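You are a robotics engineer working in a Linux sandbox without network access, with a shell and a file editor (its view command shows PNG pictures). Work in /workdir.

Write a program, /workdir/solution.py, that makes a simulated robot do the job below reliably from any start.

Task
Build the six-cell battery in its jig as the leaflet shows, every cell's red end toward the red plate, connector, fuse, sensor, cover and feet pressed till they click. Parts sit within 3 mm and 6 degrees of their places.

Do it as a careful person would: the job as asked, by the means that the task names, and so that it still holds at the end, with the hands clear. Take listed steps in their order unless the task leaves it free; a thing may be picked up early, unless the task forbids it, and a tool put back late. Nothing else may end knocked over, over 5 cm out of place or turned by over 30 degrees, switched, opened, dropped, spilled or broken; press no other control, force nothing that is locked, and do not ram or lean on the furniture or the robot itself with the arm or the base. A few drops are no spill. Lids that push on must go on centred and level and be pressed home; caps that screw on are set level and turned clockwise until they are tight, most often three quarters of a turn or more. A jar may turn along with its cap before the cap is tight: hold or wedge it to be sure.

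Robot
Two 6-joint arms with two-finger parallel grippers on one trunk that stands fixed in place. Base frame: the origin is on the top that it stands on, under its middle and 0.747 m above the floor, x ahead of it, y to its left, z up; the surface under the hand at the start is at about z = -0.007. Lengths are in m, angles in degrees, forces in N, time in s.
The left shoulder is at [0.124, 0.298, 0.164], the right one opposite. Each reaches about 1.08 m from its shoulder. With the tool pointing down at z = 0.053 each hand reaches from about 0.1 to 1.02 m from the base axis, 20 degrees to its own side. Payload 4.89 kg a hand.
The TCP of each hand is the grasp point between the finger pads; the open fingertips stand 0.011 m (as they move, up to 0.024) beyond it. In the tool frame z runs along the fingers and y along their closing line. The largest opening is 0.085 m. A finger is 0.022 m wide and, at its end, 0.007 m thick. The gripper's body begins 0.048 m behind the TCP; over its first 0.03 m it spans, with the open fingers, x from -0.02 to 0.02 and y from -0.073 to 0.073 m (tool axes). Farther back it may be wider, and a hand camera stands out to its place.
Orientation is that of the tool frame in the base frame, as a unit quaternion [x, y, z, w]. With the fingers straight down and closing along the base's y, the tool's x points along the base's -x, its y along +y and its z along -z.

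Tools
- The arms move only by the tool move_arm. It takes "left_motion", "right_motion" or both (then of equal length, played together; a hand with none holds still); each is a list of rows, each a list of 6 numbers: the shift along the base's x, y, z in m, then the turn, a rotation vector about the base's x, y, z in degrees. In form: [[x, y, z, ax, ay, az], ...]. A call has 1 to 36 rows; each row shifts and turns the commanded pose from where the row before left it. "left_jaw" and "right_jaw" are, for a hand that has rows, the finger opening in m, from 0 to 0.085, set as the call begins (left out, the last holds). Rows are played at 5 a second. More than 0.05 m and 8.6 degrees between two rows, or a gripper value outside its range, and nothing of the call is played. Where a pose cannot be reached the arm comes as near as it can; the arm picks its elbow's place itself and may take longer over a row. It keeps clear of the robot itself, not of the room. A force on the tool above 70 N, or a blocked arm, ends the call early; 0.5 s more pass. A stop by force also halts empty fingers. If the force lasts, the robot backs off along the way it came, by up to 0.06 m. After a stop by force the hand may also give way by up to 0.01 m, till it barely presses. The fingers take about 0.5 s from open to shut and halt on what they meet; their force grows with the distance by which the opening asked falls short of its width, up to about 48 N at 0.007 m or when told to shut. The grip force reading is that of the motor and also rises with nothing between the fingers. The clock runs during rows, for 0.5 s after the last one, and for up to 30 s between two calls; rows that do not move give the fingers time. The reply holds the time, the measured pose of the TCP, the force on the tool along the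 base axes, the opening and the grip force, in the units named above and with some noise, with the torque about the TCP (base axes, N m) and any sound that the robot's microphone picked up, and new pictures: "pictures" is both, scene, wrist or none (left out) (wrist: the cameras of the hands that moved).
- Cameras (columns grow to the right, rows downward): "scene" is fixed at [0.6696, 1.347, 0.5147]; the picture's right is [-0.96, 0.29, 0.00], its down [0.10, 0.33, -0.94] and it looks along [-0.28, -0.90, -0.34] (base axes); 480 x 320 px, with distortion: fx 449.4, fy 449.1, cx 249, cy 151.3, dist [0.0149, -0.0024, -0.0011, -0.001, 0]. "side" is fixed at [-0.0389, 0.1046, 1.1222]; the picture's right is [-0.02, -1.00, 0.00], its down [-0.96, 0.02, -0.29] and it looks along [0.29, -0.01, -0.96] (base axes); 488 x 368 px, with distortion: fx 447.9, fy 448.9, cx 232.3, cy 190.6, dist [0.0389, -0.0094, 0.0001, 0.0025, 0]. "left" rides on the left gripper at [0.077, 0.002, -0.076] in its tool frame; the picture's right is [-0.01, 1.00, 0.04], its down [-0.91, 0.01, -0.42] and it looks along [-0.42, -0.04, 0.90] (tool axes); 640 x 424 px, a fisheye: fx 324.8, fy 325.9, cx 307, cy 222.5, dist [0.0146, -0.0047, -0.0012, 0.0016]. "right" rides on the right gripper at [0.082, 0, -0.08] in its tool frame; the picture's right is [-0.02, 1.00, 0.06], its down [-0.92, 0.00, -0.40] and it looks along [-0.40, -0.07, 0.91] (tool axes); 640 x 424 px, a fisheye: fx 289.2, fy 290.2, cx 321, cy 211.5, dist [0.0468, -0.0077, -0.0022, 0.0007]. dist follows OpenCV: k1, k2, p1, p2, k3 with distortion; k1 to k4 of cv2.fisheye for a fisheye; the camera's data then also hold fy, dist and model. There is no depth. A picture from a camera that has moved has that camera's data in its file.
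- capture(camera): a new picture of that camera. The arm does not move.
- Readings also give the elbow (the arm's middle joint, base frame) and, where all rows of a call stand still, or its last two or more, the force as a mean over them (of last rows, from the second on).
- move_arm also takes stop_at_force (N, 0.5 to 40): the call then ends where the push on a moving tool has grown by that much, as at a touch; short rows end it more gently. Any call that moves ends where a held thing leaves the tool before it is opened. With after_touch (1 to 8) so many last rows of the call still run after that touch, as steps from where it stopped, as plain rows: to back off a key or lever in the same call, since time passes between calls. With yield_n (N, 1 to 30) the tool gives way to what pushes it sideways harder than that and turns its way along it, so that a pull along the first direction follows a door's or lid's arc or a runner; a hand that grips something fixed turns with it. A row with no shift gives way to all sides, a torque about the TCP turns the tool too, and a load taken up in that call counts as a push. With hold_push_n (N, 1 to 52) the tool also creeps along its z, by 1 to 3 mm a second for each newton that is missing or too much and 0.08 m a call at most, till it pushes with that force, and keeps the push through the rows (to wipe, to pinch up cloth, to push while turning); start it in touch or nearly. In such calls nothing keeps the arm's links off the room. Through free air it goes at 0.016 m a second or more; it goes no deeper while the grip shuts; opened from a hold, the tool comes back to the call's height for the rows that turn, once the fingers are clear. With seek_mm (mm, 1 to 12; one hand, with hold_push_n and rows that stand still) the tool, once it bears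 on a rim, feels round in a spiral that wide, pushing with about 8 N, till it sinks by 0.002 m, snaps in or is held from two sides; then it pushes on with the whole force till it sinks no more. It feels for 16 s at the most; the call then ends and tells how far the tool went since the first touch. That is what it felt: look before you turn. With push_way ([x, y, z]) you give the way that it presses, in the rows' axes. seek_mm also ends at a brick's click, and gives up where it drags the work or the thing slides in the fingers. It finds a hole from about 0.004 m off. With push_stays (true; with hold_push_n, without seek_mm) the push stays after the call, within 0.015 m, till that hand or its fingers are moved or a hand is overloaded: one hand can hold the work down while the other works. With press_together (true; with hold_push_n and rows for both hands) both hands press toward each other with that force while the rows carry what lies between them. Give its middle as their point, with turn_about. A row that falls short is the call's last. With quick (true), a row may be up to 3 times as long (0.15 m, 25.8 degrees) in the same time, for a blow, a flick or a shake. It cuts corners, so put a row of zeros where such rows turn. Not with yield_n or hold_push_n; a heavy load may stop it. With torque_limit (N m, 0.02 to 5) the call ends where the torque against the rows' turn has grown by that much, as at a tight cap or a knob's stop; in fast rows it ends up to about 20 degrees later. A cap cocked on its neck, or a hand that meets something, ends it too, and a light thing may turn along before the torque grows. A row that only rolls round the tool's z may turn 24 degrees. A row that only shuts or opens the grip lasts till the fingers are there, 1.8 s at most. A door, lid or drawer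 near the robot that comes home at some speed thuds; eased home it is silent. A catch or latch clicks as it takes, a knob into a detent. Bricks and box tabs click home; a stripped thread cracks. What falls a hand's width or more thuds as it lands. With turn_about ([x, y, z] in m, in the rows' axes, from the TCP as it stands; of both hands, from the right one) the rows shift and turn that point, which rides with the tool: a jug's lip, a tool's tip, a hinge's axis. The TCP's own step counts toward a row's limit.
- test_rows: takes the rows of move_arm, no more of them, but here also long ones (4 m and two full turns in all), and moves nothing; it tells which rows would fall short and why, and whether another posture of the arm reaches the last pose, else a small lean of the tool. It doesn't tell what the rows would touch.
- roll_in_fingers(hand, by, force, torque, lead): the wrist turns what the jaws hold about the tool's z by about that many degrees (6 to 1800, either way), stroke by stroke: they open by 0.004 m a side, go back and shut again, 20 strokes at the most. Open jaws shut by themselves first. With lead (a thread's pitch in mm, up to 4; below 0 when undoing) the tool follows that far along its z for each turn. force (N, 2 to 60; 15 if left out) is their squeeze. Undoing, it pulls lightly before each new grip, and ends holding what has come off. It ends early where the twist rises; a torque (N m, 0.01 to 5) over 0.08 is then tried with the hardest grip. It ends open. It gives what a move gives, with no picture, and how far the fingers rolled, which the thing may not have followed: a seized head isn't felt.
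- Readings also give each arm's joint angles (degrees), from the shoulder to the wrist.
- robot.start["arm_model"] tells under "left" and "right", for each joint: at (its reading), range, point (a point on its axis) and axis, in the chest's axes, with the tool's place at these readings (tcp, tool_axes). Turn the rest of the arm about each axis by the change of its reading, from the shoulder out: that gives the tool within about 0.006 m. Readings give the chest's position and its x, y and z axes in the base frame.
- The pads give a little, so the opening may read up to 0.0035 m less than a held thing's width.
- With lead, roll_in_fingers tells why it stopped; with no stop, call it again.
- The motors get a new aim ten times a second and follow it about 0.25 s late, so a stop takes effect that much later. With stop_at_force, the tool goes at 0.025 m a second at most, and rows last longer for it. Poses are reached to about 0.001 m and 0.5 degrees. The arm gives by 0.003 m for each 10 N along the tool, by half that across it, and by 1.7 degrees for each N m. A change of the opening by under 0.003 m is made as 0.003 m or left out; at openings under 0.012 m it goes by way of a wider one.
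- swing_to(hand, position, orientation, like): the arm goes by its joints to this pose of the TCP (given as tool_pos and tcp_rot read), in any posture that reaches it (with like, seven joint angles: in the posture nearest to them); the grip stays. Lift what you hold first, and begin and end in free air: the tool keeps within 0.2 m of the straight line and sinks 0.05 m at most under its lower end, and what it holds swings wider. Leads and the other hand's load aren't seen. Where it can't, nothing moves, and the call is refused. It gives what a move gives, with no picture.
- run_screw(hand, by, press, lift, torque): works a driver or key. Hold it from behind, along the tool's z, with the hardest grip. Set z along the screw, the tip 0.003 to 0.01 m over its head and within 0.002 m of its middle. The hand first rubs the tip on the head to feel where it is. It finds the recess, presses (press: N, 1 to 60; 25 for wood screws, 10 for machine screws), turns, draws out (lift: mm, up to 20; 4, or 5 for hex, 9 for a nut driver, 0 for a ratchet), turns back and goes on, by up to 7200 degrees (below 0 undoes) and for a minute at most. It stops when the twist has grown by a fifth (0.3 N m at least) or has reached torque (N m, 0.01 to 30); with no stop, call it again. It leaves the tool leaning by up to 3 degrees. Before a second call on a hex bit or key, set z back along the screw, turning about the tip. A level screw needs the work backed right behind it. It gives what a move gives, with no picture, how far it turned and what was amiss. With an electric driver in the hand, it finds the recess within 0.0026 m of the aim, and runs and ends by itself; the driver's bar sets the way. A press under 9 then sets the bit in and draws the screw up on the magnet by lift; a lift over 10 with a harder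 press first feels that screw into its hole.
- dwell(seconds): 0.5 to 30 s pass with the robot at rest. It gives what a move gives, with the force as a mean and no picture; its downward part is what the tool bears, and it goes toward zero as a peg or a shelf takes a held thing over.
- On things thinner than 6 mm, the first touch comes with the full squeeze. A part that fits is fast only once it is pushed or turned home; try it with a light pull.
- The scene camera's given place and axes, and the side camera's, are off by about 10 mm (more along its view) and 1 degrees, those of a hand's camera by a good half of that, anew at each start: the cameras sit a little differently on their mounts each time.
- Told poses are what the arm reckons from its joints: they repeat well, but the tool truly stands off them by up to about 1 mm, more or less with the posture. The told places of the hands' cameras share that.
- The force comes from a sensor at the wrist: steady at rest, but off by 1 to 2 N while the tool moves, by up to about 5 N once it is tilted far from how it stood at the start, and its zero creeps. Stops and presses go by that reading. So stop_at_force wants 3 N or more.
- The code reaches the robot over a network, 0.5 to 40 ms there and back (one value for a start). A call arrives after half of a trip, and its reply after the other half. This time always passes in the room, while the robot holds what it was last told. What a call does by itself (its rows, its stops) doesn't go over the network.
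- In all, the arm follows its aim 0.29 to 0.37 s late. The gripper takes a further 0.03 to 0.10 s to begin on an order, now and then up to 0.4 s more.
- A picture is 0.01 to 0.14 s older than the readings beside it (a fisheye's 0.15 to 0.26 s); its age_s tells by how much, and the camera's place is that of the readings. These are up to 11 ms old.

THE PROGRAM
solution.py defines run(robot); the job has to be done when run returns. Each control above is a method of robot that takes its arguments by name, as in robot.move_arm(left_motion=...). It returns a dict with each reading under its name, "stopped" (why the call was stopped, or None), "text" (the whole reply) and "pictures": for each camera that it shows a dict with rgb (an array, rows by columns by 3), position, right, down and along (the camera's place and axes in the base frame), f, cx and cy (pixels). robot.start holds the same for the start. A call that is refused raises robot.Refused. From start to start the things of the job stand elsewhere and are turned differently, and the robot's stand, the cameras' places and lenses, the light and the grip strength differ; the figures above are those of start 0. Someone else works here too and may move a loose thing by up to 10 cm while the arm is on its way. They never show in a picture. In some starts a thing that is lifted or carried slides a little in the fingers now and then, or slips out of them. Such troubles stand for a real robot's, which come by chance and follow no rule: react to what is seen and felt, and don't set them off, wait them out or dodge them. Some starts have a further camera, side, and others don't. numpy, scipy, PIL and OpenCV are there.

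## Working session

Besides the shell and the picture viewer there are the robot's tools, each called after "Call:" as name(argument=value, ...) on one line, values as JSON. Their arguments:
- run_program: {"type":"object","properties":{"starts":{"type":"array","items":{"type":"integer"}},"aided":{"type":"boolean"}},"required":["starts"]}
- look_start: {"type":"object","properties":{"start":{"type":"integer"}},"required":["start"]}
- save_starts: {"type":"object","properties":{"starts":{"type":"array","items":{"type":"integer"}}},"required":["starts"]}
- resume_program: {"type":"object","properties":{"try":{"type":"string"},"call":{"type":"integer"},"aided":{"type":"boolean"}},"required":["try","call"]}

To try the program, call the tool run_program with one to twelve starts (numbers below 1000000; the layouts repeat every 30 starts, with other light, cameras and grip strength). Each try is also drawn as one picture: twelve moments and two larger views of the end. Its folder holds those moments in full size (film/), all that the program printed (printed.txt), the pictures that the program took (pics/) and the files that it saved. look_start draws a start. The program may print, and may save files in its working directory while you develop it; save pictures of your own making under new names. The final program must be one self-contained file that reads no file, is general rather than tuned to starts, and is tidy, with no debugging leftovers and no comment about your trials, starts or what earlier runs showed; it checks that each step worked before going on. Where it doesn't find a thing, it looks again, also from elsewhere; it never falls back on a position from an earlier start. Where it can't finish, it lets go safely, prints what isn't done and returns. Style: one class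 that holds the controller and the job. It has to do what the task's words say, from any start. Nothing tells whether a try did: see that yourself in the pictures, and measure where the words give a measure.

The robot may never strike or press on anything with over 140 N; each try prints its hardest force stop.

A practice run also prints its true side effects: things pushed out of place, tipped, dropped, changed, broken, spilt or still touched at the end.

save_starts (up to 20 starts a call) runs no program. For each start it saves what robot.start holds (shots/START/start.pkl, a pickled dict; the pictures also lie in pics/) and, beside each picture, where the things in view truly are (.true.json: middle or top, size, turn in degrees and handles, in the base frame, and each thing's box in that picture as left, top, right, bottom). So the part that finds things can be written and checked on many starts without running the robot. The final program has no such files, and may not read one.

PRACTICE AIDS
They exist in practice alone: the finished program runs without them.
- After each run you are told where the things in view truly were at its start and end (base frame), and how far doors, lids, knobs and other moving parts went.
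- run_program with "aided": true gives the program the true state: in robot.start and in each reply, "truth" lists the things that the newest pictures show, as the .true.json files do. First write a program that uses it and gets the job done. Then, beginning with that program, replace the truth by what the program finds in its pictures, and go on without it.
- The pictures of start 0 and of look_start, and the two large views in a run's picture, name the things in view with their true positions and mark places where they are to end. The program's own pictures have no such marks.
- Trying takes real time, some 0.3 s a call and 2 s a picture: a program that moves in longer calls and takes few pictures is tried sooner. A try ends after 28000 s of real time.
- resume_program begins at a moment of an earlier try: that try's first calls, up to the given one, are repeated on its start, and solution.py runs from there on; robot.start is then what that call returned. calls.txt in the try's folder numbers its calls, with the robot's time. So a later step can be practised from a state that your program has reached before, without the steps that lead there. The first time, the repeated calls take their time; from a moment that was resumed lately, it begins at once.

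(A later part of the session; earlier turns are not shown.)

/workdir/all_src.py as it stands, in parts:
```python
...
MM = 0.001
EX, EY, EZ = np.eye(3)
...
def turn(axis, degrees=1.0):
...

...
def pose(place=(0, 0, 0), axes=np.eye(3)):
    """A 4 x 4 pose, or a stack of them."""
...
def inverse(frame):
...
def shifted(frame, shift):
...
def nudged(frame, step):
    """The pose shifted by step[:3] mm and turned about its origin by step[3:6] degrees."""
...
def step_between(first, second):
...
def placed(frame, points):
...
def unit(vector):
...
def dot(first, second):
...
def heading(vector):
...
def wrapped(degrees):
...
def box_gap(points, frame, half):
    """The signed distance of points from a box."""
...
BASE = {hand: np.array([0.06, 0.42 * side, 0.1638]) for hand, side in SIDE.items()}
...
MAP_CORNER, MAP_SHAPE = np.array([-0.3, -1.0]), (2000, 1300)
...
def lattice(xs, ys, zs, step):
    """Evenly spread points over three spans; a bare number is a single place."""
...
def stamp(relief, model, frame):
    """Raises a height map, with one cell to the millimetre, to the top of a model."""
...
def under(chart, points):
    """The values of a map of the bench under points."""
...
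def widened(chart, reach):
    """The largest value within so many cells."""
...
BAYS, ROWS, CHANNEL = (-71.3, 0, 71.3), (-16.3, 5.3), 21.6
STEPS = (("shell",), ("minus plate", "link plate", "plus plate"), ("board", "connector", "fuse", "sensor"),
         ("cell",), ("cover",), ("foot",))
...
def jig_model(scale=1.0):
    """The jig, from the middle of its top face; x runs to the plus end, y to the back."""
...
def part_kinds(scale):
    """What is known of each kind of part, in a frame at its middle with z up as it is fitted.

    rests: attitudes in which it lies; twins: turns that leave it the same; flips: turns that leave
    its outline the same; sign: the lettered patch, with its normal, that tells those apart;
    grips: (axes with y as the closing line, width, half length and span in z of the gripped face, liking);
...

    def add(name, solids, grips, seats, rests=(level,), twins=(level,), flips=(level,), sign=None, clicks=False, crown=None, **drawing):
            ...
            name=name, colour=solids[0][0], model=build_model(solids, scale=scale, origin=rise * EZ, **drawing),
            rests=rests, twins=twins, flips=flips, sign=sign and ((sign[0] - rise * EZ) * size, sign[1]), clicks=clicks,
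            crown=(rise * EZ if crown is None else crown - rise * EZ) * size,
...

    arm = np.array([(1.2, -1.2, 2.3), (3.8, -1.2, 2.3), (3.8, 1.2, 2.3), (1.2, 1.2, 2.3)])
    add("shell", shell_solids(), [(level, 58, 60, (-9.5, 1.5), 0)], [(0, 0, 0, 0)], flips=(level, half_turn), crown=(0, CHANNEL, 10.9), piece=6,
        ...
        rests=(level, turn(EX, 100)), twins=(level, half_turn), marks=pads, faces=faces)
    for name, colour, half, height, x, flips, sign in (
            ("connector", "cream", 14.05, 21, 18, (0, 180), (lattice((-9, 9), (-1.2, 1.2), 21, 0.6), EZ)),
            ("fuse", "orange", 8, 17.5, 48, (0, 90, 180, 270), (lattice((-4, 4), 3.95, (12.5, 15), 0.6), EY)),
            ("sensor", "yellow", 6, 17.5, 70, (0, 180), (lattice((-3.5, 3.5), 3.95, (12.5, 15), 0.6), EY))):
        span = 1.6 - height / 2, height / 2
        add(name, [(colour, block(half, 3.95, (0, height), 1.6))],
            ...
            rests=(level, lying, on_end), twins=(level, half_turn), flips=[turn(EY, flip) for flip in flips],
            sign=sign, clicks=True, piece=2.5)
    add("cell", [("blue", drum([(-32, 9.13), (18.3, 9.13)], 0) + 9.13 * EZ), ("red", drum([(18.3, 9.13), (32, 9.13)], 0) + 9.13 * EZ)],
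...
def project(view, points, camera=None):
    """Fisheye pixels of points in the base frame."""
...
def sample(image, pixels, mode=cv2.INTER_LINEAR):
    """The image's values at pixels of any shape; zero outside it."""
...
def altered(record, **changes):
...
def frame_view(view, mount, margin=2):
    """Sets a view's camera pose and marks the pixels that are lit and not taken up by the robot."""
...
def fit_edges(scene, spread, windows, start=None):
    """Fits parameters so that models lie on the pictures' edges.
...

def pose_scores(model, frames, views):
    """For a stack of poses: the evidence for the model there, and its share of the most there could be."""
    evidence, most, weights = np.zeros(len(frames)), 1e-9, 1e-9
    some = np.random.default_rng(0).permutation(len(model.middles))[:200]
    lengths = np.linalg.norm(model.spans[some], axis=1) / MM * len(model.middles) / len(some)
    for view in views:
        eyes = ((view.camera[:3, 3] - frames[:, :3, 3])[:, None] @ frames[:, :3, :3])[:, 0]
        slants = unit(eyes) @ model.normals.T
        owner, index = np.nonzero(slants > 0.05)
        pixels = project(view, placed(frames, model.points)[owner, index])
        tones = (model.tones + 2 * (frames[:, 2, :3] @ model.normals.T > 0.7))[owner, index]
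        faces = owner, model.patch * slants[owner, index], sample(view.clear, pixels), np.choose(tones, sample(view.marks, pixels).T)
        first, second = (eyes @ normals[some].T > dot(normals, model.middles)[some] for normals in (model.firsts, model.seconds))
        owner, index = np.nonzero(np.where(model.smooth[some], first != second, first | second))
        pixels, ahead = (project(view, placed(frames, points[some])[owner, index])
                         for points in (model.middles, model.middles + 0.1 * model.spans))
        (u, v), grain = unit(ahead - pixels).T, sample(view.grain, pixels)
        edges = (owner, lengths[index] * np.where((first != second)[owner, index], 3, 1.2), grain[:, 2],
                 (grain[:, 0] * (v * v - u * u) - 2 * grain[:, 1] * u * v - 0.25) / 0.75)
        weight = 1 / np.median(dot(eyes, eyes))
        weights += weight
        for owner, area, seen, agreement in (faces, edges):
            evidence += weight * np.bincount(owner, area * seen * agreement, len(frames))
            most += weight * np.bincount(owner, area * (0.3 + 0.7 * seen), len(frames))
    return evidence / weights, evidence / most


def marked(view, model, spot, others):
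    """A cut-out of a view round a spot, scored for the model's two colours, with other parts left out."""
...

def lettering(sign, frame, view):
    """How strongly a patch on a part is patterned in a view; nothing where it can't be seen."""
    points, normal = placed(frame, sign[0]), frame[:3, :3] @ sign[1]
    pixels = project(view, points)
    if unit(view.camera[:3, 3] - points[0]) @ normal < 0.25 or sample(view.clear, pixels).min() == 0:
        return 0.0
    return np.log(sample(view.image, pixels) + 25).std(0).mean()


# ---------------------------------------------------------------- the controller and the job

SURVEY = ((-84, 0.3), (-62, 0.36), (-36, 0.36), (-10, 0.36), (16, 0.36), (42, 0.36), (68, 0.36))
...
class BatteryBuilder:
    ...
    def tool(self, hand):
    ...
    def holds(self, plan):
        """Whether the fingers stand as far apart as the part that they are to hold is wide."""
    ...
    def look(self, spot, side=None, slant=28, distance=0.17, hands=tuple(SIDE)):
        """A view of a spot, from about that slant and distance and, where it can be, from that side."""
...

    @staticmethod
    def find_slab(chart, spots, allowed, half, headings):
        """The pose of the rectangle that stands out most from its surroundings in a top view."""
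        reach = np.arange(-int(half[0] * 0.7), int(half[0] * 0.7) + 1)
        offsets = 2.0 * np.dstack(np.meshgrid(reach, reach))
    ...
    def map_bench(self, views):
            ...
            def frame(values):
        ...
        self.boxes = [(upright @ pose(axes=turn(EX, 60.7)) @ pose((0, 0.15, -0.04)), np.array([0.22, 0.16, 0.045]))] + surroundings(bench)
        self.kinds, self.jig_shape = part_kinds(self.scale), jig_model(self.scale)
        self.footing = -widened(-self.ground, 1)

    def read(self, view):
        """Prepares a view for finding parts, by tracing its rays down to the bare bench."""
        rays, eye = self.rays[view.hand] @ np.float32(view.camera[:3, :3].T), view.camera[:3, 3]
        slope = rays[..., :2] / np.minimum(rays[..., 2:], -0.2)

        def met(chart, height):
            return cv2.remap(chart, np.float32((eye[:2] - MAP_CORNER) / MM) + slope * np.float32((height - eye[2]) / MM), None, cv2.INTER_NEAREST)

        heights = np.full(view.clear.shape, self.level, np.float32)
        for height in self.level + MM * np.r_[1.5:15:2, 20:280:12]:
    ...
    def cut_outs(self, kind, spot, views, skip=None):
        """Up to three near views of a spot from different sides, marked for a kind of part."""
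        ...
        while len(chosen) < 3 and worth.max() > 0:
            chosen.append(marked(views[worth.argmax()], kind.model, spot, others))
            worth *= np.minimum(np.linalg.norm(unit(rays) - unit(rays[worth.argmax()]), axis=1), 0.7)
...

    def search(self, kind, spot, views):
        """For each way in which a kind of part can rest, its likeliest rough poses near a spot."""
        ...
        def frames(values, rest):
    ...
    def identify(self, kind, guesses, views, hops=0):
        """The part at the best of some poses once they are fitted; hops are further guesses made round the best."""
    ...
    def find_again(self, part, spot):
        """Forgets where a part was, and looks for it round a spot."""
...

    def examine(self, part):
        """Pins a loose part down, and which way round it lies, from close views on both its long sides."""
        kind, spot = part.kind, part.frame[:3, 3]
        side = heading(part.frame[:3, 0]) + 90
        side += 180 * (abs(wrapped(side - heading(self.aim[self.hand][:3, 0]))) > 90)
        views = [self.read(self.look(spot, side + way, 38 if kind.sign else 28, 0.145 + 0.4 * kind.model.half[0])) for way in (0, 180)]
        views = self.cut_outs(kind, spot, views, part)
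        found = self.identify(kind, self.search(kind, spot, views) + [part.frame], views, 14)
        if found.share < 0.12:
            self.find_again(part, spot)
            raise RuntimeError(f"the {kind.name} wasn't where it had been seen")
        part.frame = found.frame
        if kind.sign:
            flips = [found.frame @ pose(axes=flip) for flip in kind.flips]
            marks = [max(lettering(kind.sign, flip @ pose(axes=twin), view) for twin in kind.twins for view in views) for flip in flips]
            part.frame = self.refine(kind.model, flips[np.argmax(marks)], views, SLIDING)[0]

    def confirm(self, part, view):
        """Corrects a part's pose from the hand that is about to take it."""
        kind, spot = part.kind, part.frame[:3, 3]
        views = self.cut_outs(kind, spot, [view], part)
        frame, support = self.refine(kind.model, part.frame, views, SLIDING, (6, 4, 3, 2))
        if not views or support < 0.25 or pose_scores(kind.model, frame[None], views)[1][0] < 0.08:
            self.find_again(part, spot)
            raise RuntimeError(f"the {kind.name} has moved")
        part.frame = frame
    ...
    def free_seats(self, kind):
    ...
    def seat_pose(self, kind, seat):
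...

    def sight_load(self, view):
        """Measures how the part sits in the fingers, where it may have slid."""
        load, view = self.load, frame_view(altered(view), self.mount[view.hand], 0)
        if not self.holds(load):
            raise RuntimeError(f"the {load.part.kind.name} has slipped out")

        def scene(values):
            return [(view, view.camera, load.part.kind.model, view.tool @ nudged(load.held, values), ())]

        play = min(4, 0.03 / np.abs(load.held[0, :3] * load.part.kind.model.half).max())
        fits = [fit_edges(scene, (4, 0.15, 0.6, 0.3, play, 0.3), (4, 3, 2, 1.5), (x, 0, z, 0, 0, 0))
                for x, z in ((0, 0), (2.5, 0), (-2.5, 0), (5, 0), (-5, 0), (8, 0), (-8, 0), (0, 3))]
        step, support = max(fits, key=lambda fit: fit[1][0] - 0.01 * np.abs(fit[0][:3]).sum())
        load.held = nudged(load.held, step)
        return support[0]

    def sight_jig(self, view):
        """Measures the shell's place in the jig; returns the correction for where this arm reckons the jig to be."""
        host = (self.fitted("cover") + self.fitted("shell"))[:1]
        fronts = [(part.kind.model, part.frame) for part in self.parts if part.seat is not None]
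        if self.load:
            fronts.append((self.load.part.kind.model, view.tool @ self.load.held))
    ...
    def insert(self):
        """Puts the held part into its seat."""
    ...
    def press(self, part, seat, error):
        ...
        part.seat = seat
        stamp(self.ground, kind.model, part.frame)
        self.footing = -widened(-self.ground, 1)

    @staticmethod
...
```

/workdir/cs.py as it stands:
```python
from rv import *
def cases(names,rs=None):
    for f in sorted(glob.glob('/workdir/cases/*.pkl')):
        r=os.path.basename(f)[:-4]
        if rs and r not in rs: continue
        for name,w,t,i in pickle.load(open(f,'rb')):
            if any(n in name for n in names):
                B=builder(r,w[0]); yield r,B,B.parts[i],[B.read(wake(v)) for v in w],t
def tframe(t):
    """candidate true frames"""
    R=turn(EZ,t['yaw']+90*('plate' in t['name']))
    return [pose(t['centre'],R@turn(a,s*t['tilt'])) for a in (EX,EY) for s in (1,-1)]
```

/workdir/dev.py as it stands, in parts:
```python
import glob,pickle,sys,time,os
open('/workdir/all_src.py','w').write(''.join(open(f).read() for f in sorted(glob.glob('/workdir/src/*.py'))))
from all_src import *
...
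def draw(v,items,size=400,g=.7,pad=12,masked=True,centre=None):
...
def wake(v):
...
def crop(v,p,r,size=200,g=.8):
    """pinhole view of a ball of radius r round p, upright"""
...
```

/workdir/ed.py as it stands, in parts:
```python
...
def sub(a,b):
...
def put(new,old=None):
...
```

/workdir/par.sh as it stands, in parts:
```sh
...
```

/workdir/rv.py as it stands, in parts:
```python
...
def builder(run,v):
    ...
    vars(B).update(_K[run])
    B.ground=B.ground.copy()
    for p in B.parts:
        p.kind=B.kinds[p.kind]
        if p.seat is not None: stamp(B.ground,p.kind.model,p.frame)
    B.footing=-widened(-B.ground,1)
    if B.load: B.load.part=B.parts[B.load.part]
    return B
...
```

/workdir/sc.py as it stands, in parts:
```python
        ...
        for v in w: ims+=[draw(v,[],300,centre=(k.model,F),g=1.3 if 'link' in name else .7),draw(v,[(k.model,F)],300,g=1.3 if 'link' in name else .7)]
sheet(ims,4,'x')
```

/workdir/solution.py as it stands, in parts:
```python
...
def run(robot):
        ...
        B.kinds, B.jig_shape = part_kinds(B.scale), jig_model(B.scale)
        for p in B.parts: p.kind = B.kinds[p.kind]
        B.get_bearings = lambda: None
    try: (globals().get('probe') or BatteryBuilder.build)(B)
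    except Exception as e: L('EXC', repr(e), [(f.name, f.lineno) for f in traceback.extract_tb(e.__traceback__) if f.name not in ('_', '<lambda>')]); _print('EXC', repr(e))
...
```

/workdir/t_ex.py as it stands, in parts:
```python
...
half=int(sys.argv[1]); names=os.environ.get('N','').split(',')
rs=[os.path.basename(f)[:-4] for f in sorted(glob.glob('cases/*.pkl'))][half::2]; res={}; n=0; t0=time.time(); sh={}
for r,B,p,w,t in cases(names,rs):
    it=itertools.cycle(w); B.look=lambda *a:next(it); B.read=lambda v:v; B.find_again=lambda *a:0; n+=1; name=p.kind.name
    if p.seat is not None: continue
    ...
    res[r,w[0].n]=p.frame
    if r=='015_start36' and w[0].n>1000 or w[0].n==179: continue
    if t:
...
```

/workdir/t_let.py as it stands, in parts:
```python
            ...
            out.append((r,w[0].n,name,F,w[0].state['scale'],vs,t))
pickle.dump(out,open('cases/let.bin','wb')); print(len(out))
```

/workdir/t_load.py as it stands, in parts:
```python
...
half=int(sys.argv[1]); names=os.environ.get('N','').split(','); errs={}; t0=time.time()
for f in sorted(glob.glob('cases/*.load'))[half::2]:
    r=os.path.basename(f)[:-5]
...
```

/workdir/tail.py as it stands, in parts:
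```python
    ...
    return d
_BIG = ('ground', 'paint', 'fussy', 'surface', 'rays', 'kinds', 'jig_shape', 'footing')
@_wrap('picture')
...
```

```bash
cd /workdir && cat > t_let3.py <<'P'
from cs import *
D=pickle.load(open('cases/let.bin','rb')); ims=[]
for a in sys.argv[1:]:
    for r,n,nm,F,s,vs,t in D:
        if '%s:%d'%(r[:4]+r[9:],n)==a:
            for v in vs:
                im=crop(v,F[:3,3],.02 if nm=='connector' else .014,150,.8); cv2.putText(im,a[4:]+' %.0f'%np.degrees(np.arccos(unit(v.camera[:3,3]-F[:3,3])[2])),(2,12),0,.4,(0,255,255)); ims.append(im)
sheet(ims,8,'x')
P
python t_let3.py 015_33:398 015_33:791 015_32:391 015_35:296 000_30:38 000_31:36 015_35:272 000_33:22 015_51:353 015_32:435 015_51:397 013_30:454 015_48:566 015_35:535 013_30:512 015_51:486
```

```text
(no output)
```

View /workdir/v/x.png

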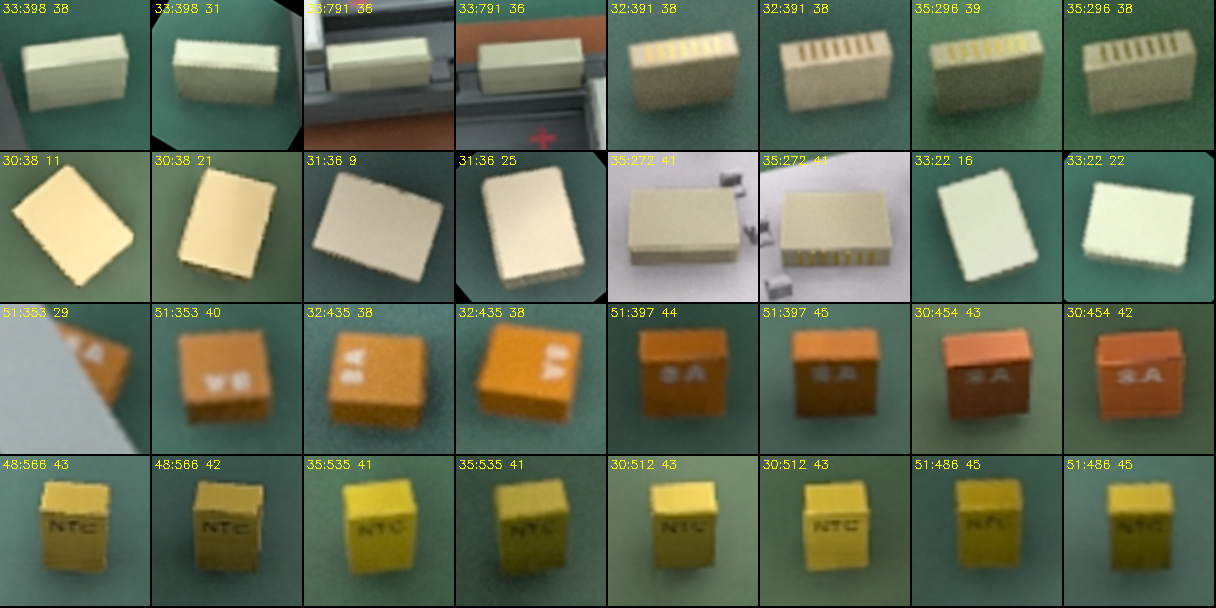

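```bash
cd /workdir && cat > t_let2.py <<'P'
from cs import *
D=pickle.load(open('cases/let.bin','rb'))
def rows(xs,y,zs): return np.array(list(itertools.product(xs,y,zs)),float)
X=np.arange(-3.5,3.6,.5)
S={'connector':([rows(np.arange(-9,10,3),np.arange(-1.8,2,.6),[10.5]),rows(np.arange(-7.5,10,3),np.arange(-1.8,2,.6),[10.5])],EZ,(0,180),(0,0,-1),EX),
 'fuse':([rows(X,[3.95],(3.8,4.8,5.8)),rows(X/2,[3.95],(-1,0,1))],EY,(0,90,180,270),(-1,0,1),EZ),
 'sensor':([rows(X,[3.95],(4.4,5,5.6)),rows(X,[3.95],(1.9,2.4)),rows(X,[3.95],(7.7,))],EY,(0,180),(-.5,-.5,0),EZ)}
for name,(sets,nrm,flips,wt,ax) in S.items():
    out=[]
    for r,n,nm,F,s,vs,t in D:
        if nm!=name: continue
        sc=[]
        for fl in flips:
            e=[]
            for tw in(0,180):
                G=F@pose(axes=turn(EY,fl)@turn(EZ,tw))
                for v in vs:
                    P=placed(G,sets[0]*s*MM); c=unit(v.camera[:3,3]-P[0])@G[:3,:3]@nrm; px=project(v,P)
                    if c>.25 and sample(v.clear,px).min()>0:
                        m=np.array([[np.log(sample(v.image,project(v,placed(G,(p+d*ax)*s*MM)),cv2.INTER_CUBIC).clip(0)+25).mean(0)@wt for p in sets] for d in np.arange(-1,1.1,.5)])
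                        e.append((m[:,:1]-m[:,1:]).min(1).max())
            sc.append(max(e) if e else np.nan)
        sc=sorted(sc,key=lambda x:-np.nan_to_num(x,nan=-1)); out.append((round(abs(F[2,1])),sc[0],sc[1],r[:4]+r[9:],n))
    for ly in(0,1):
        R=sorted([x for x in out if x[0]==ly and x[1]==x[1]],key=lambda x:x[1])
        print(name,'lying' if ly else 'standing',len(R),'median %.2f, 2nd max %.2f'%(np.nanmedian([x[1] for x in R]),np.nanmax([x[2] for x in R]+[-1])),' '.join('%s:%d(%.2f,%.2f)'%(x[3],x[4],x[1],x[2]) for x in R[:7]))
P
python t_let2.py
```

```text
connector standing 14 median 0.47, 2nd max -1.00 015_33:398(0.00,nan) 015_33:791(0.00,nan) 015_33:465(0.00,nan) 015_34:587(0.01,nan) 015_36:459(0.12,nan) 015_51:305(0.42,nan) 015_32:391(0.45,nan)
connector lying 24 median 0.33, 2nd max 0.04 015_34:647(0.00,-0.02) 000_33:22(0.00,nan) 000_41:44(0.01,nan) 000_32:24(0.01,nan) 000_40:20(0.02,nan) 000_36:52(0.08,nan) 000_35:20(0.17,nan)
fuse standing 8 median 0.77, 2nd max 0.43 013_30:454(0.63,0.18) 015_36:578(0.73,0.17) 015_35:438(0.74,0.18) 015_36:712(0.76,0.13) 013_35:368(0.78,0.21) 015_48:504(0.80,0.28) 015_51:397(0.82,0.43)
fuse lying 21 median 0.73, 2nd max 0.30 000_36:56(0.41,0.06) 000_33:35(0.48,0.09) 000_31:44(0.48,0.08) 000_35:32(0.53,0.07) 015_36:553(0.55,0.30) 013_30:434(0.59,0.13) 000_30:20(0.60,0.07)
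sensor standing 7 median 0.17, 2nd max 0.04 013_35:442(0.16,-0.06) 015_35:535(0.16,-0.09) 015_51:486(0.17,0.04) 015_36:1004(0.17,-0.03) 013_35:463(0.20,-0.04) 015_48:566(0.21,-0.06) 013_30:512(0.23,-0.01)
sensor lying 18 median 0.19, 2nd max 0.01 000_30:60(0.16,0.01) 000_32:30(0.16,-0.00) 013_35:406(0.17,-0.00) 015_51:438(0.18,-0.00) 000_37:27(0.18,-0.00) 000_35:28(0.18,0.00) 000_36:36(0.18,0.00)
```

```bash
cd /workdir && python - <<'P'
from ed import *
put('''
def lettering(sign, frame, view):
    """How clearly a view shows a part's print, from 1 up where it is there; just under 1 where it can't tell."""
    print_points = placed(frame, sign.patches[0])
    if (unit(view.camera[:3, 3] - print_points[0]) @ frame[:3, :3] @ sign.normal < 0.25
            or sample(view.clear, project(view, print_points)).min() == 0):
        return None
    shifts = np.outer(np.arange(-1, 1.1, 0.5) * MM, sign.across)[:, None]
    ink, *bare = (np.log(sample(view.image, project(view, placed(frame, patch + shifts))) + 25).mean(1) @ sign.tint for patch in sign.patches)
    return np.min(ink - bare, 0).max()
'''.replace("just under 1 where it can't tell","None where that face is out of sight"))
sub('''            ("connector", "cream", 14.05, 21, 18, (0, 180), (lattice((-9, 9), (-1.2, 1.2), 21, 0.6), EZ)),
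            ("fuse", "orange", 8, 17.5, 48, (0, 90, 180, 270), (lattice((-4, 4), 3.95, (12.5, 15), 0.6), EY)),
            ("sensor", "yellow", 6, 17.5, 70, (0, 180), (lattice((-3.5, 3.5), 3.95, (12.5, 15), 0.6), EY))):
''','''            ("connector", "cream", 14.05, 21, 18, (0, 180), printed(EZ, EX, (0, 0, -12), pins, pins + 1.5 * EX)),
            ("fuse", "orange", 8, 17.5, 48, (0, 90, 180, 270), printed(EY, EZ, (-3, 0, 3), band(3.8, 5.8), band(-1, 1) * [0.4, 1, 1])),
            ("sensor", "yellow", 6, 17.5, 70, (0, 180), printed(EY, EZ, (-6, -6, 0), band(4.4, 5.6), band(1.9, 2.4), band(7.6, 7.8)))):
''')
sub('''    for name, colour, half, height, x, flips, sign in (
''','''    pins = np.vstack([lattice(x, (-1.8, 1.8), 10.5, 0.6) for x in range(-9, 10, 3)])
    for name, colour, half, height, x, flips, sign in (
''')
sub('''    arm = np.array([(1.2, -1.2, 2.3)''','''    def printed(normal, across, tint, *patches):
        return Record(normal=normal, across=across, tint=tint, patches=[patch * scale * MM for patch in patches])

    def band(low, high):
        return lattice((-3.5, 3.5), 3.95, (low, high), 0.6)

    arm = np.array([(1.2, -1.2, 2.3)''')
sub("sign=sign and ((sign[0] - rise * EZ) * size, sign[1]), clicks","sign=sign, clicks")
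sub("sign: the lettered patch, with its normal, that tells those apart;","sign: the printed patch, and bare ones beside it, that tell those apart;")
put('''
    def examine(self, part):
        """Pins a loose part down, and which way round it lies, from close views on both its long sides and on an end."""
        kind, spot = part.kind, part.frame[:3, 3]
        side = heading(part.frame[:3, 0 if abs(part.frame[2, 0]) < 0.7 else 2]) + 90 + self.chance.uniform(-15, 15)
        side += 180 * (abs(wrapped(side - heading(self.aim[self.hand][:3, 0]))) > 90)
        views = [self.read(self.look(spot, side + way, slant, 0.145 + 0.4 * kind.model.half[0])) for way, slant in ((0, 38), (90, 20), (180, 38))]
        views = self.cut_outs(kind, spot, views, part)
        seats = [shifted(self.seat_pose(kind, seat), proud * EZ) for seat in self.free_seats(kind) for proud in (0, 0.004, 0.008)]
        guesses = [frame for frame in [part.frame] + seats if np.linalg.norm(frame[:3, 3] - spot) < 0.03]
        found = self.identify(kind, self.search(kind, spot, views) + guesses, views, 14)
        if found.share < 0.12:
            self.find_again(part, spot)
            raise RuntimeError(f"the {kind.name} wasn't where it had been seen")
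        part.frame = self.right_way_round(kind, found.frame, views) if kind.sign else found.frame

    def right_way_round(self, kind, frame, views):
        """Of the poses with the same outline, the one that puts a part's print where the views show it."""
        def clearness(flip):
            marks = [lettering(kind.sign, flip @ pose(axes=twin), view) for twin in kind.twins for view in views]
            return max([mark for mark in marks if mark is not None] + [1] * int(flip[2, 2] < -0.7), default=0.9)

        best = max(frame @ pose(axes=np.array(kind.flips)), key=clearness)
        return self.identify(kind, [best], views).frame
''')
P
python - <<'P'
import sys; sys.path.insert(0,'/workdir')
import os; os.chdir('/workdir')
from ed import *
sub('''        views = [self.read(self.look(spot, side + way, slant, 0.145 + 0.4 * kind.model.half[0])) for way, slant in ((0, 38), (90, 20), (180, 38))]
''','''        end = 90 * np.sign(wrapped(heading(BASE[self.hand] - spot) - side))
        views = [self.read(self.look(spot, side + way, slant, 0.145 + 0.4 * kind.model.half[0])) for way, slant in ((0, 38), (end, 20), (180, 38))]
''')
P
sed -i 's/it=itertools.cycle(w); B.look=lambda \*a:next(it)/it=iter(w[:3] if len(w)>2 else [w[0],altered(w[0],clear=0*w[0].clear),w[1]]); B.look=lambda *a:next(it)/' t_ex.py
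N=conn,fuse,sens,minus ./par.sh t_ex.py 0 1 | cut -c1-130
```

```text
015_start32 335 connector LOST None
015_start34 587 connector d [-2.1  1.  -5.8] tilt 180 true 39 yaw 5 up [ 0.  0. -1.]
015_start34 647 connector d [5.2 0.9 3.9] tilt 90 true 0 yaw 0 up [-0.  1.  0.]
015_start36 459 connector d [0.1 1.8 2.1] tilt 178 true 24 yaw 180 up [-0. -0. -1.]
015_start36 645 fuse d [-0.4  0.2  1.7] tilt 175 true 5 yaw -180 up [-0.  -0.1 -1. ]
015_start33 465 connector d [ 1.1 -0.2 -0.2] tilt 172 true 180 yaw 1 up [-0.   0.1 -1. ]
015_start33 791 connector d [-0.2 -0.1  7.5] tilt 180 true 180 yaw -0 up [-0. -0. -1.]
015_start35 502 sensor LOST None
015_start44 253 minus plate LOST 0
015_start44 264 minus plate LOST None
015_start44 301 minus plate LOST None
015_start44 312 minus plate LOST None
015_start44 325 minus plate LOST None
015_start44 343 minus plate LOST None
015_start44 505 minus plate LOST None
015_start44 612 minus plate LOST None
015_start44 623 minus plate LOST None
999 61 cases 122s
999 74 cases 131s
```

```bash
cd /workdir && sed -i 's/,300,/,int(os.environ.get("Z",300)),/g; s/sheet(ims,4,/sheet(ims,1200\/\/int(os.environ.get("Z",300)),/' sc.py && Z=150 python sc.py 015_34:587 015_34:647 015_36:459 015_36:645 015_33:791 015_44:253
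```

```text
(no output)
```

View /workdir/v/x.png

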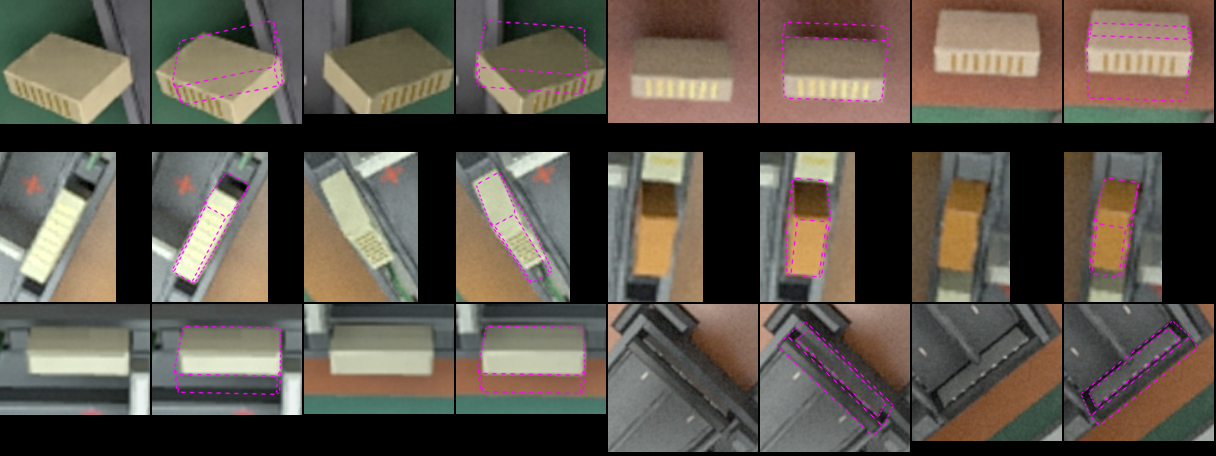

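```bash
cd /workdir && python - <<'P'
from ed import *
sub("[1] * int(flip[2, 2] < -0.7), default=0.9)","[0.9] * int(flip[2, 2] < -0.7), default=1 + 0.05 * flip[2, 2])")
put('''
def pose_scores(model, frames, views):
    """For a stack of poses: the evidence for the model there, and its share of the most there could be."""
    evidence, most, weights = np.zeros(len(frames)), 1e-9, 1e-9
    some = np.random.default_rng(0).permutation(len(model.middles))[:200]
    lengths = np.linalg.norm(model.spans[some], axis=1) / MM * len(model.middles) / len(some)
    points, middles, aheads = (placed(frames, each) for each in (model.points, model.middles[some], (model.middles + 0.1 * model.spans)[some]))
    for view in views:
        eyes = ((view.camera[:3, 3] - frames[:, :3, 3])[:, None] @ frames[:, :3, :3])[:, 0]
        slants = unit(eyes) @ model.normals.T
        owner, index = np.nonzero((slants > 0.05) & (points[..., 2] > under(view.rim, points)))
        pixels = project(view, points[owner, index])
        tones = (model.tones + 2 * (frames[:, 2, :3] @ model.normals.T > 0.7))[owner, index]
        faces = owner, model.patch * slants[owner, index], sample(view.clear, pixels), np.choose(tones, sample(view.marks, pixels).T)
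        first, second = (eyes @ normals[some].T > dot(normals, model.middles)[some] for normals in (model.firsts, model.seconds))
        owner, index = np.nonzero(np.where(model.smooth[some], first != second, first | second) & (middles[..., 2] > under(view.rim, middles)))
        pixels, ahead = project(view, middles[owner, index]), project(view, aheads[owner, index])
        (u, v), grain = unit(ahead - pixels).T, sample(view.grain, pixels)
        edges = (owner, lengths[index] * np.where((first != second)[owner, index], 3, 1.2), grain[:, 2],
                 (grain[:, 0] * (v * v - u * u) - 2 * grain[:, 1] * u * v - 0.25) / 0.75)
        weight = 1 / np.median(dot(eyes, eyes))
        weights += weight
        for owner, area, seen, agreement in (faces, edges):
            evidence += weight * np.bincount(owner, area * seen * agreement, len(frames))
            most += weight * np.bincount(owner, area * (0.3 + 0.7 * seen), len(frames))
    return evidence / weights, evidence / most
''')
sub('''            chosen.append(marked(views[worth.argmax()], kind.model, spot, others))''','''            chosen.append(marked(altered(views[worth.argmax()], rim=self.rim), kind.model, spot, others))''')
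sub('''        self.kinds, self.jig_shape = part_kinds(self.scale), jig_model(self.scale)
        self.footing = -widened(-self.ground, 1)
''','''        self.kinds, self.jig_shape = part_kinds(self.scale), jig_model(self.scale)
        self.bare = self.ground
        self.map_battery()

    def map_battery(self):
        """Brings the height maps up to date with the parts that are fitted."""
        built = np.full(MAP_SHAPE, -1, np.float32)
        for part in self.fitted():
            stamp(built, part.kind.model, part.frame)
        self.ground, self.rim = np.maximum(self.bare, built), widened(built, 2) - MM
        self.footing = -widened(-self.ground, 1)
''')
sub('''        stamp(self.ground, kind.model, part.frame)
        self.footing = -widened(-self.ground, 1)
''','''        self.map_battery()
''')
put('''
    def fitted(self, name=None):
        return [part for part in self.parts if name in (part.kind.name, None) and part.seat is not None]
''')
sub('''    @staticmethod
    def refine(model, frame, views, spread=(3, 3, 1.5, 4, 4, 5), windows=(5, 3, 2), blockers=()):
        """The pose with the model's edges drawn onto those of the views, and how well they agree."""
''','''    def refine(self, model, frame, views, spread=(3, 3, 1.5, 4, 4, 5), windows=(5, 3, 2)):
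        """The pose with the model's edges drawn onto those of the views, and how well they agree."""
        blockers = [(part.kind.model, part.frame) for part in self.fitted() if box_gap(frame[:3, 3], part.frame, part.kind.model.half) < 0.02]
''')
sub("'jig_shape', 'footing')","'jig_shape', 'footing', 'rim', 'bare')")
sub("""        for p in B.parts:
            p.kind = B.kinds[p.kind]
            if p.seat is not None: stamp(B.ground, p.kind.model, p.frame)
        B.footing = -widened(-B.ground, 1)
""","""        for p in B.parts: p.kind = B.kinds[p.kind]
        B.bare = B.ground; B.map_battery()
""")
s=open('rv.py').read()
s=s.replace("    B.ground=B.ground.copy()\n    for p in B.parts:\n        p.kind=B.kinds[p.kind]\n        if p.seat is not None: stamp(B.ground,p.kind.model,p.frame)\n    B.footing=-widened(-B.ground,1)\n","    for p in B.parts: p.kind=B.kinds[p.kind]\n    B.bare=B.ground; B.map_battery()\n")
open('rv.py','w').write(s)
s=open('t_ex.py').read()
s=s.replace("rs=[os.path.basename(f)[:-4] for f in sorted(glob.glob('cases/*.pkl'))][half::2]","rs=[os.path.basename(f)[:-4] for f in sorted(glob.glob('cases/%s*.pkl'%os.environ.get('R','')))][half::2]").replace("r=='015_start36' and w[0].n>1000 or ","")
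open('t_ex.py','w').write(s)
P
R=015_start[34][346] N=conn,fuse,minus,cell ./par.sh t_ex.py 0 1 | cut -c1-130
```

```text
Traceback (most recent call last):
  File "/workdir/t_ex.py", line 2, in <module>
    from cs import *
  File "/workdir/cs.py", line 1, in <module>
    from rv import *
  File "/workdir/rv.py", line 2, in <module>
    from dev import *
  File "/workdir/dev.py", line 6, in <module>
    np.set_printoptions(precision=2,suppress=True,linewidth=170)
    ^^
NameError: name 'np' is not defined
015_start34 587 connector d [-2.1  1.  -5.8] tilt 180 true 39 yaw 5 up [ 0.  0. -1.]
015_start34 647 connector d [5.2 0.9 3.9] tilt 90 true 0 yaw 0 up [0. 1. 0.]
015_start44 253 minus plate LOST 0
015_start44 264 minus plate LOST None
015_start44 301 minus plate LOST None
015_start44 312 minus plate LOST None
015_start44 325 minus plate LOST None
015_start44 343 minus plate LOST None
015_start44 505 minus plate LOST None
015_start44 612 minus plate LOST None
015_start44 623 minus plate LOST None
999 17 cases 28s
```

```bash
cd /workdir && python - <<'P'
s=open('dev.py').read()
s=s.replace("open('/workdir/all_src.py','w').write(''.join(open(f).read() for f in sorted(glob.glob('/workdir/src/*.py'))))","with open('/tmp/all_src%d'%os.getpid(),'w') as _o: _o.write(''.join(open(f).read() for f in sorted(glob.glob('/workdir/src/*.py'))))\nos.replace('/tmp/all_src%d'%os.getpid(),'/workdir/all_src.py')")
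open('dev.py','w').write(s)
P
R=015_start3[36] N=conn,fuse,cell ./par.sh t_ex.py 0 1 | cut -c1-130
python - <<'P'
from cs import *
for r,B,p,w,t in cases(['minus'],['015_start44']):
    k=p.kind; vs=B.cut_outs(k,p.frame[:3,3],w,p); f=B.identify(k,[B.seat_pose(k,0)],vs); F,s=B.refine(k.model,B.seat_pose(k,0),vs)
    print(w[0].n,(p.frame-B.seat_pose(k,0))[:3,3]*1000,step_between(B.seat_pose(k,0),F),s,pose_scores(k.model,F[None],vs))
    if w[0].n>270: break
P
```

```text
015_start33 791 connector d [ 0.7 -0.3 -0.2] tilt 173 true 180 yaw -1 up [ 0.   0.1 -1. ]
015_start36 459 connector d [-0.1  1.3  0.5] tilt 2 true 24 yaw -1 up [-0. -0.  1.]
015_start36 1082 cell LOST None
015_start36 1785 cell d [-0.  -0.5 -2.6] tilt 15 true 27 yaw 2 up [-0.  -0.3  1. ]
999 5 cases 12s
999 23 cases 31s
196 [-148.46  305.14   -7.17] [0. 0. 0. 0. 0. 0.] 0.0 (array([0.]), array([0.]))
220 [ 321.09 -277.74  -12.7 ] [0. 0. 0. 0. 0. 0.] 0.0 (array([0.]), array([0.]))
253 [0. 0. 0.] [-0.31 -0.14 -0.77  1.99  0.62  0.22] 0.6304740997465212 (array([76.89]), array([0.1]))
264 [ -66.5  -212.36  -11.97] [0. 0. 0. 0. 0. 0.] 0.0 (array([0.]), array([0.]))
301 [ -89.23 -710.3   -10.91] [0. 0. 0. 0. 0. 0.] 0.0 (array([0.]), array([0.]))
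```

```bash
cd /workdir && ./par.sh t_load.py 0 1 | tail -2; cat > sl.py <<'P'
"""sl.py name [k] : in-hand views of load cases"""
from rv import *
ims=[]; want=sys.argv[1:]; seen={}
for f in sorted(glob.glob('cases/*.load')):
    r=os.path.basename(f)[:-5]
    for name,v,t in pickle.load(open(f,'rb')):
        key='%s:%d'%(r[:4]+r[9:],v.n)
        if key in want or any(w in name for w in want) and (r,name,v.tag) not in seen and sum(k[1:]==(name,v.tag) for k in seen)<2:
            seen[r,name,v.tag]=1; B=builder(r,v); wake(v); frame_view(v,B.mount[v.hand],0); F=v.tool@B.load.held; F[:3,3]=t['centre']
            im=draw(v,[(B.load.part.kind.model,F)] if '-o' in want else [],200,pad=25,centre=(B.load.part.kind.model,F)); cv2.putText(im,key,(2,12),0,.4,(0,255,255)); ims.append(im)
sheet(ims,6,'x')
P
python sl.py conn board link minus sensor
```

```text
999 48s {'shell': '0/15', 'minus': '3/15', 'link ': '0/48', 'plus ': '2/12', 'board': '9/18', 'conne': '15/66', 'fuse': '0/60', 'senso': '3/15', 'cell': '0/21'}
999 56s {'shell': '0/21', 'minus': '1/21', 'link ': '9/39', 'plus ': '0/15', 'board': '4/21', 'conne': '0/33', 'fuse': '2/48', 'senso': '0/24', 'cell': '0/54', 'cover': '1/9'}
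```

View /workdir/v/x.png

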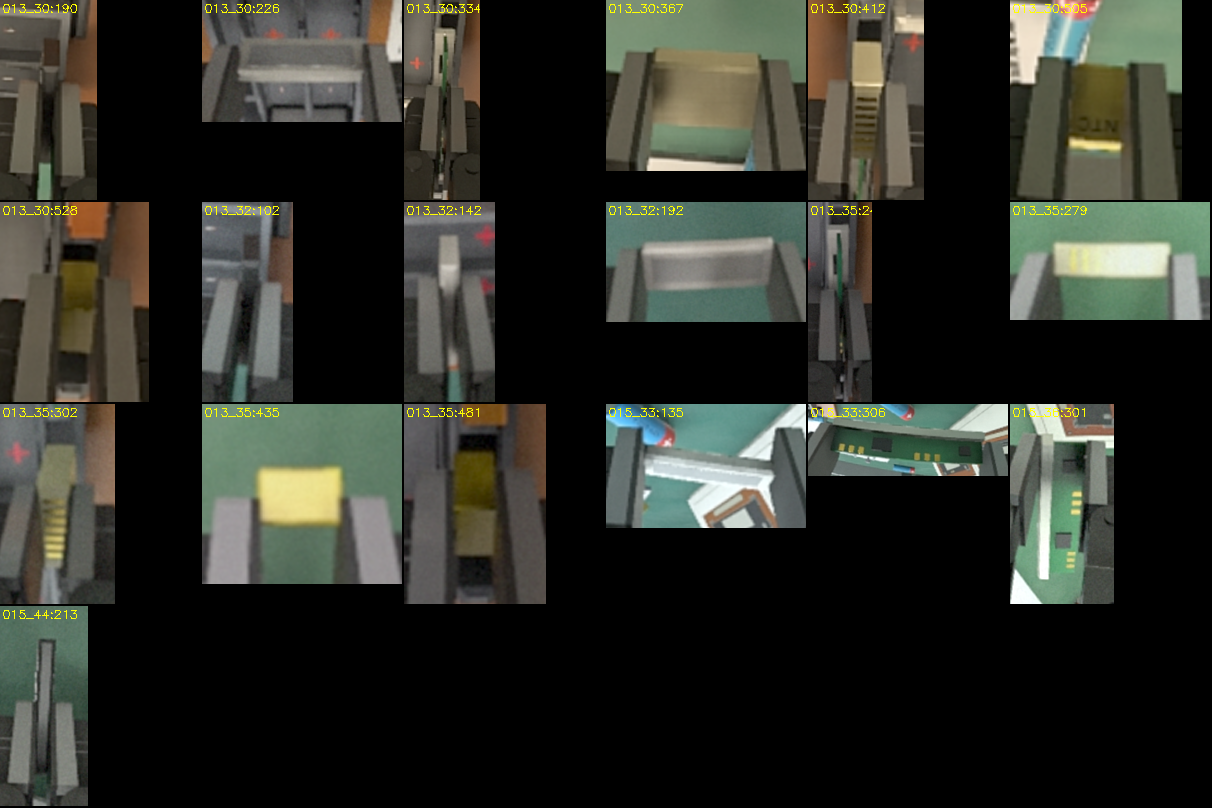

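```bash
cd /workdir && python - <<'P'
from rv import *
n=0; small=[]
for f in sorted(glob.glob('cases/*.load')):
    r=os.path.basename(f)[:-5]; last=None
    for name,v,t in pickle.load(open(f,'rb')):
        l=v.state['load']
        if last is not None and np.allclose(last[0],l.grasp) and v.n-last[1]<25: last=(l.grasp,v.n); continue
        last=(l.grasp,v.n); n+=1
        d=(placed(inverse(v.tool),np.array(t['centre']))-l.held[:3,3])*1000; tilt=np.degrees(np.arccos(np.clip((v.tool@l.held)[2,2],-1,1)))
        if np.abs(d).max()>2.2 or name!='cell' and abs(tilt-t['tilt'])>4: print(r[4:],v.n,v.tag[:3],name[:5],'w%.0f'%(l.width*1000),d.round(),'tilt %.0f/%d'%(tilt,t['tilt']),'g',v.tool[2,:3].round(1))
        else: small.append(d)
print(n,np.mean(small,0),np.std(small,0))
P
```

```text
start30 92 ins shell w55 [ 7. -0.  2.] tilt 0/0 g [-0. -0. -1.]
start30 226 ins link  w38 [-2.  0. -1.] tilt 0/10 g [-0.3 -0.  -1. ]
start30 562 ins cell w61 [ 0. -1.  2.] tilt 0/1 g [-0. -0. -1.]
start35 72 ins shell w58 [1. 0. 3.] tilt 0/0 g [-0.  0. -1.]
start35 435 set senso w12 [1. 0. 2.] tilt 0/4 g [ 0.7  0.  -0.7]
start33 72 ins shell w54 [ 1. -0.  3.] tilt 0/0 g [ 0. -0. -1.]
start33 135 set link  w37 [ 2. -0. -2.] tilt 0/90 g [-0.5 -0.  -0.9]
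start33 157 set link  w37 [-2. -0. -5.] tilt 90/0 g [-0.  0. -1.]
start33 306 set board w75 [-1. -0. -1.] tilt 100/13 g [-0.6 -0.  -0.8]
start33 414 ins conne w7 [-1. -0. -1.] tilt 0/179 g [ 0. -0. -1.]
start34 621 ins conne w8 [ 3. -1. -6.] tilt 0/40 g [ 0.3  0.  -1. ]
start34 851 set conne w30 [-6. -0.  2.] tilt 0/83 g [-0.7  0.  -0.7]
start35 72 ins shell w58 [0. 0. 5.] tilt 0/0 g [-0.  0. -1.]
start35 640 ins cell w65 [ 0. -0.  2.] tilt 0/1 g [ 0.  0. -1.]
start36 475 ins conne w8 [-2. -1.  3.] tilt 0/24 g [-0.  0. -1.]
start36 705 set fuse w8 [ 2. -0.  2.] tilt 0/70 g [-0.7  0.  -0.7]
start44 93 set shell w63 [-9. -0.  1.] tilt 0/0 g [ 0. -0. -1.]
start48 194 set link  w39 [-0. -0.  1.] tilt 0/6 g [-0.6 -0.  -0.8]
160 [-0.06 -0.    0.08] [0.6  0.48 0.66]
```

```bash
cd /workdir && cat > t_load.py <<'P'
from rv import *
half=int(sys.argv[1]); names=os.environ.get('N','').split(','); errs={}; t0=time.time()
for f in sorted(glob.glob('cases/%s*.load'%os.environ.get('R','')))[half::2]:
    r=os.path.basename(f)[:-5]
    for name,v,t in pickle.load(open(f,'rb')):
        if not any(n in name for n in names): continue
        B=builder(r,v); wake(v); B.holds=lambda p:True; out=[]; true=placed(inverse(v.tool),np.array(t['centre']))
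        h0=inverse(B.load.grasp); tilt=np.degrees(np.arccos(np.clip((v.tool@h0)[2,2],-1,1)))
        if name!='cell' and abs(tilt-t['tilt'])>11: continue
        if np.abs(true-h0[:3,3]).max()>.0015: h0[[0,2],3]=true[[0,2]]
        for d in ((0,0,0),(0,0,-3),(5,0,0),(-5,0,0)):
            B.load.held=shifted(h0,np.array(d)*MM); B.sight_load(v); out.append(step_between(shifted(h0,true-h0[:3,3]),B.load.held))
        out=np.array(out); errs.setdefault(name,[]).append(np.abs(out[:,0]))
        if abs(out[0,0])>1.6 or abs(out[1,0])>2.2 or abs(out[0,4])>4 and name!='cell': print(r,v.n,v.tag,name,'x err',out[:,0].round(1),'z',out[:2,2].round(1),'rot',out[:2,4].round(),'tilt',t['tilt'])
print(999,'%.0fs'%(time.time()-t0),' '.join('%s %s/%d'%(n[:5],(np.array(e)>2).sum(0),len(e)) for n,e in errs.items()))
P
python - <<'P'
from ed import *
put('''
    def sight_load(self, view):
        """Measures how the part sits in the fingers, where it may have slid; most likely that is downward."""
        load, view = self.load, self.read(frame_view(altered(view), self.mount[view.hand], 0))
        if not self.holds(load):
            raise RuntimeError(f"the {load.part.kind.name} has slipped out")
        model = load.part.kind.model
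        view.odd[:], view.sure[:] = np.maximum(view.odd, 0.6), 1
        view = marked(altered(view, rim=self.rim), model, (view.tool @ load.held)[:3, 3], ())

        def scene(values):
            return [(view, view.camera, model, view.tool @ nudged(load.held, values), ())]

        spread = 0.3 + 20 * model.half[0], 0.15, 2, 0.3, min(2, 0.02 / np.abs(load.held[0, :3] * model.half).max()), 0.3
        starts = [(x, 0, z, 0, 0, 0) for x, z in ((0, 0), (0, 2.5), (0, 5), (3, 0), (-3, 0), (6, 0), (-6, 0))]
        steps, supports = map(np.array, zip(*[fit_edges(lambda step, start=start: scene(start + step), spread, (4, 3, 2, 1.5)) for start in starts]))
        steps += starts
        merits = supports[:, 0] + pose_scores(model, view.tool @ nudged(load.held, steps), [view])[1]
        doubts = np.minimum(0.04 * np.abs(steps[:, 0]), 0.15) + np.maximum(0.012 * steps[:, 2], -0.1 * steps[:, 2])
        load.held = nudged(load.held, steps[np.argmax(merits - doubts)])
''')
P
./par.sh t_load.py 0 1 | cut -c1-200
```

```text
015_start32 384 set_down connector x err [ 0.8  0.9 -0.1 -4. ] z [ 1.3 -0.9] rot [ 5. -0.] tilt 0
015_start48 435 set_down connector x err [-0.2  2.4 -1.2 -2.1] z [-0.6 -3.6] rot [1. 2.] tilt 0
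015_start48 497 set_down fuse x err [-2.8 -0.1 -1.1 -2. ] z [ 2.2 -0.6] rot [-0. -0.] tilt 0
015_start35 254 insert board x err [ 2.4  0.1 -0.4 -2.2] z [-0.3 -0.1] rot [-0. -0.] tilt 0
999 104s shell [0 0 4 2]/5 minus [0 0 1 3]/5 link  [0 0 7 2]/16 plus  [0 0 2 1]/4 board [0 0 2 4]/6 conne [ 0  1  6 10]/17 fuse [1 0 0 1]/19 senso [0 0 0 3]/5 cell [0 0 0 0]/7
999 116s shell [0 0 7 3]/7 minus [0 0 0 2]/7 link  [0 0 4 2]/11 plus  [0 0 1 0]/5 board [1 0 3 5]/5 conne [0 0 2 1]/10 fuse [0 0 1 5]/16 senso [0 0 1 4]/8 cell [0 0 0 0]/18 cover [0 0 1 2]/3
```

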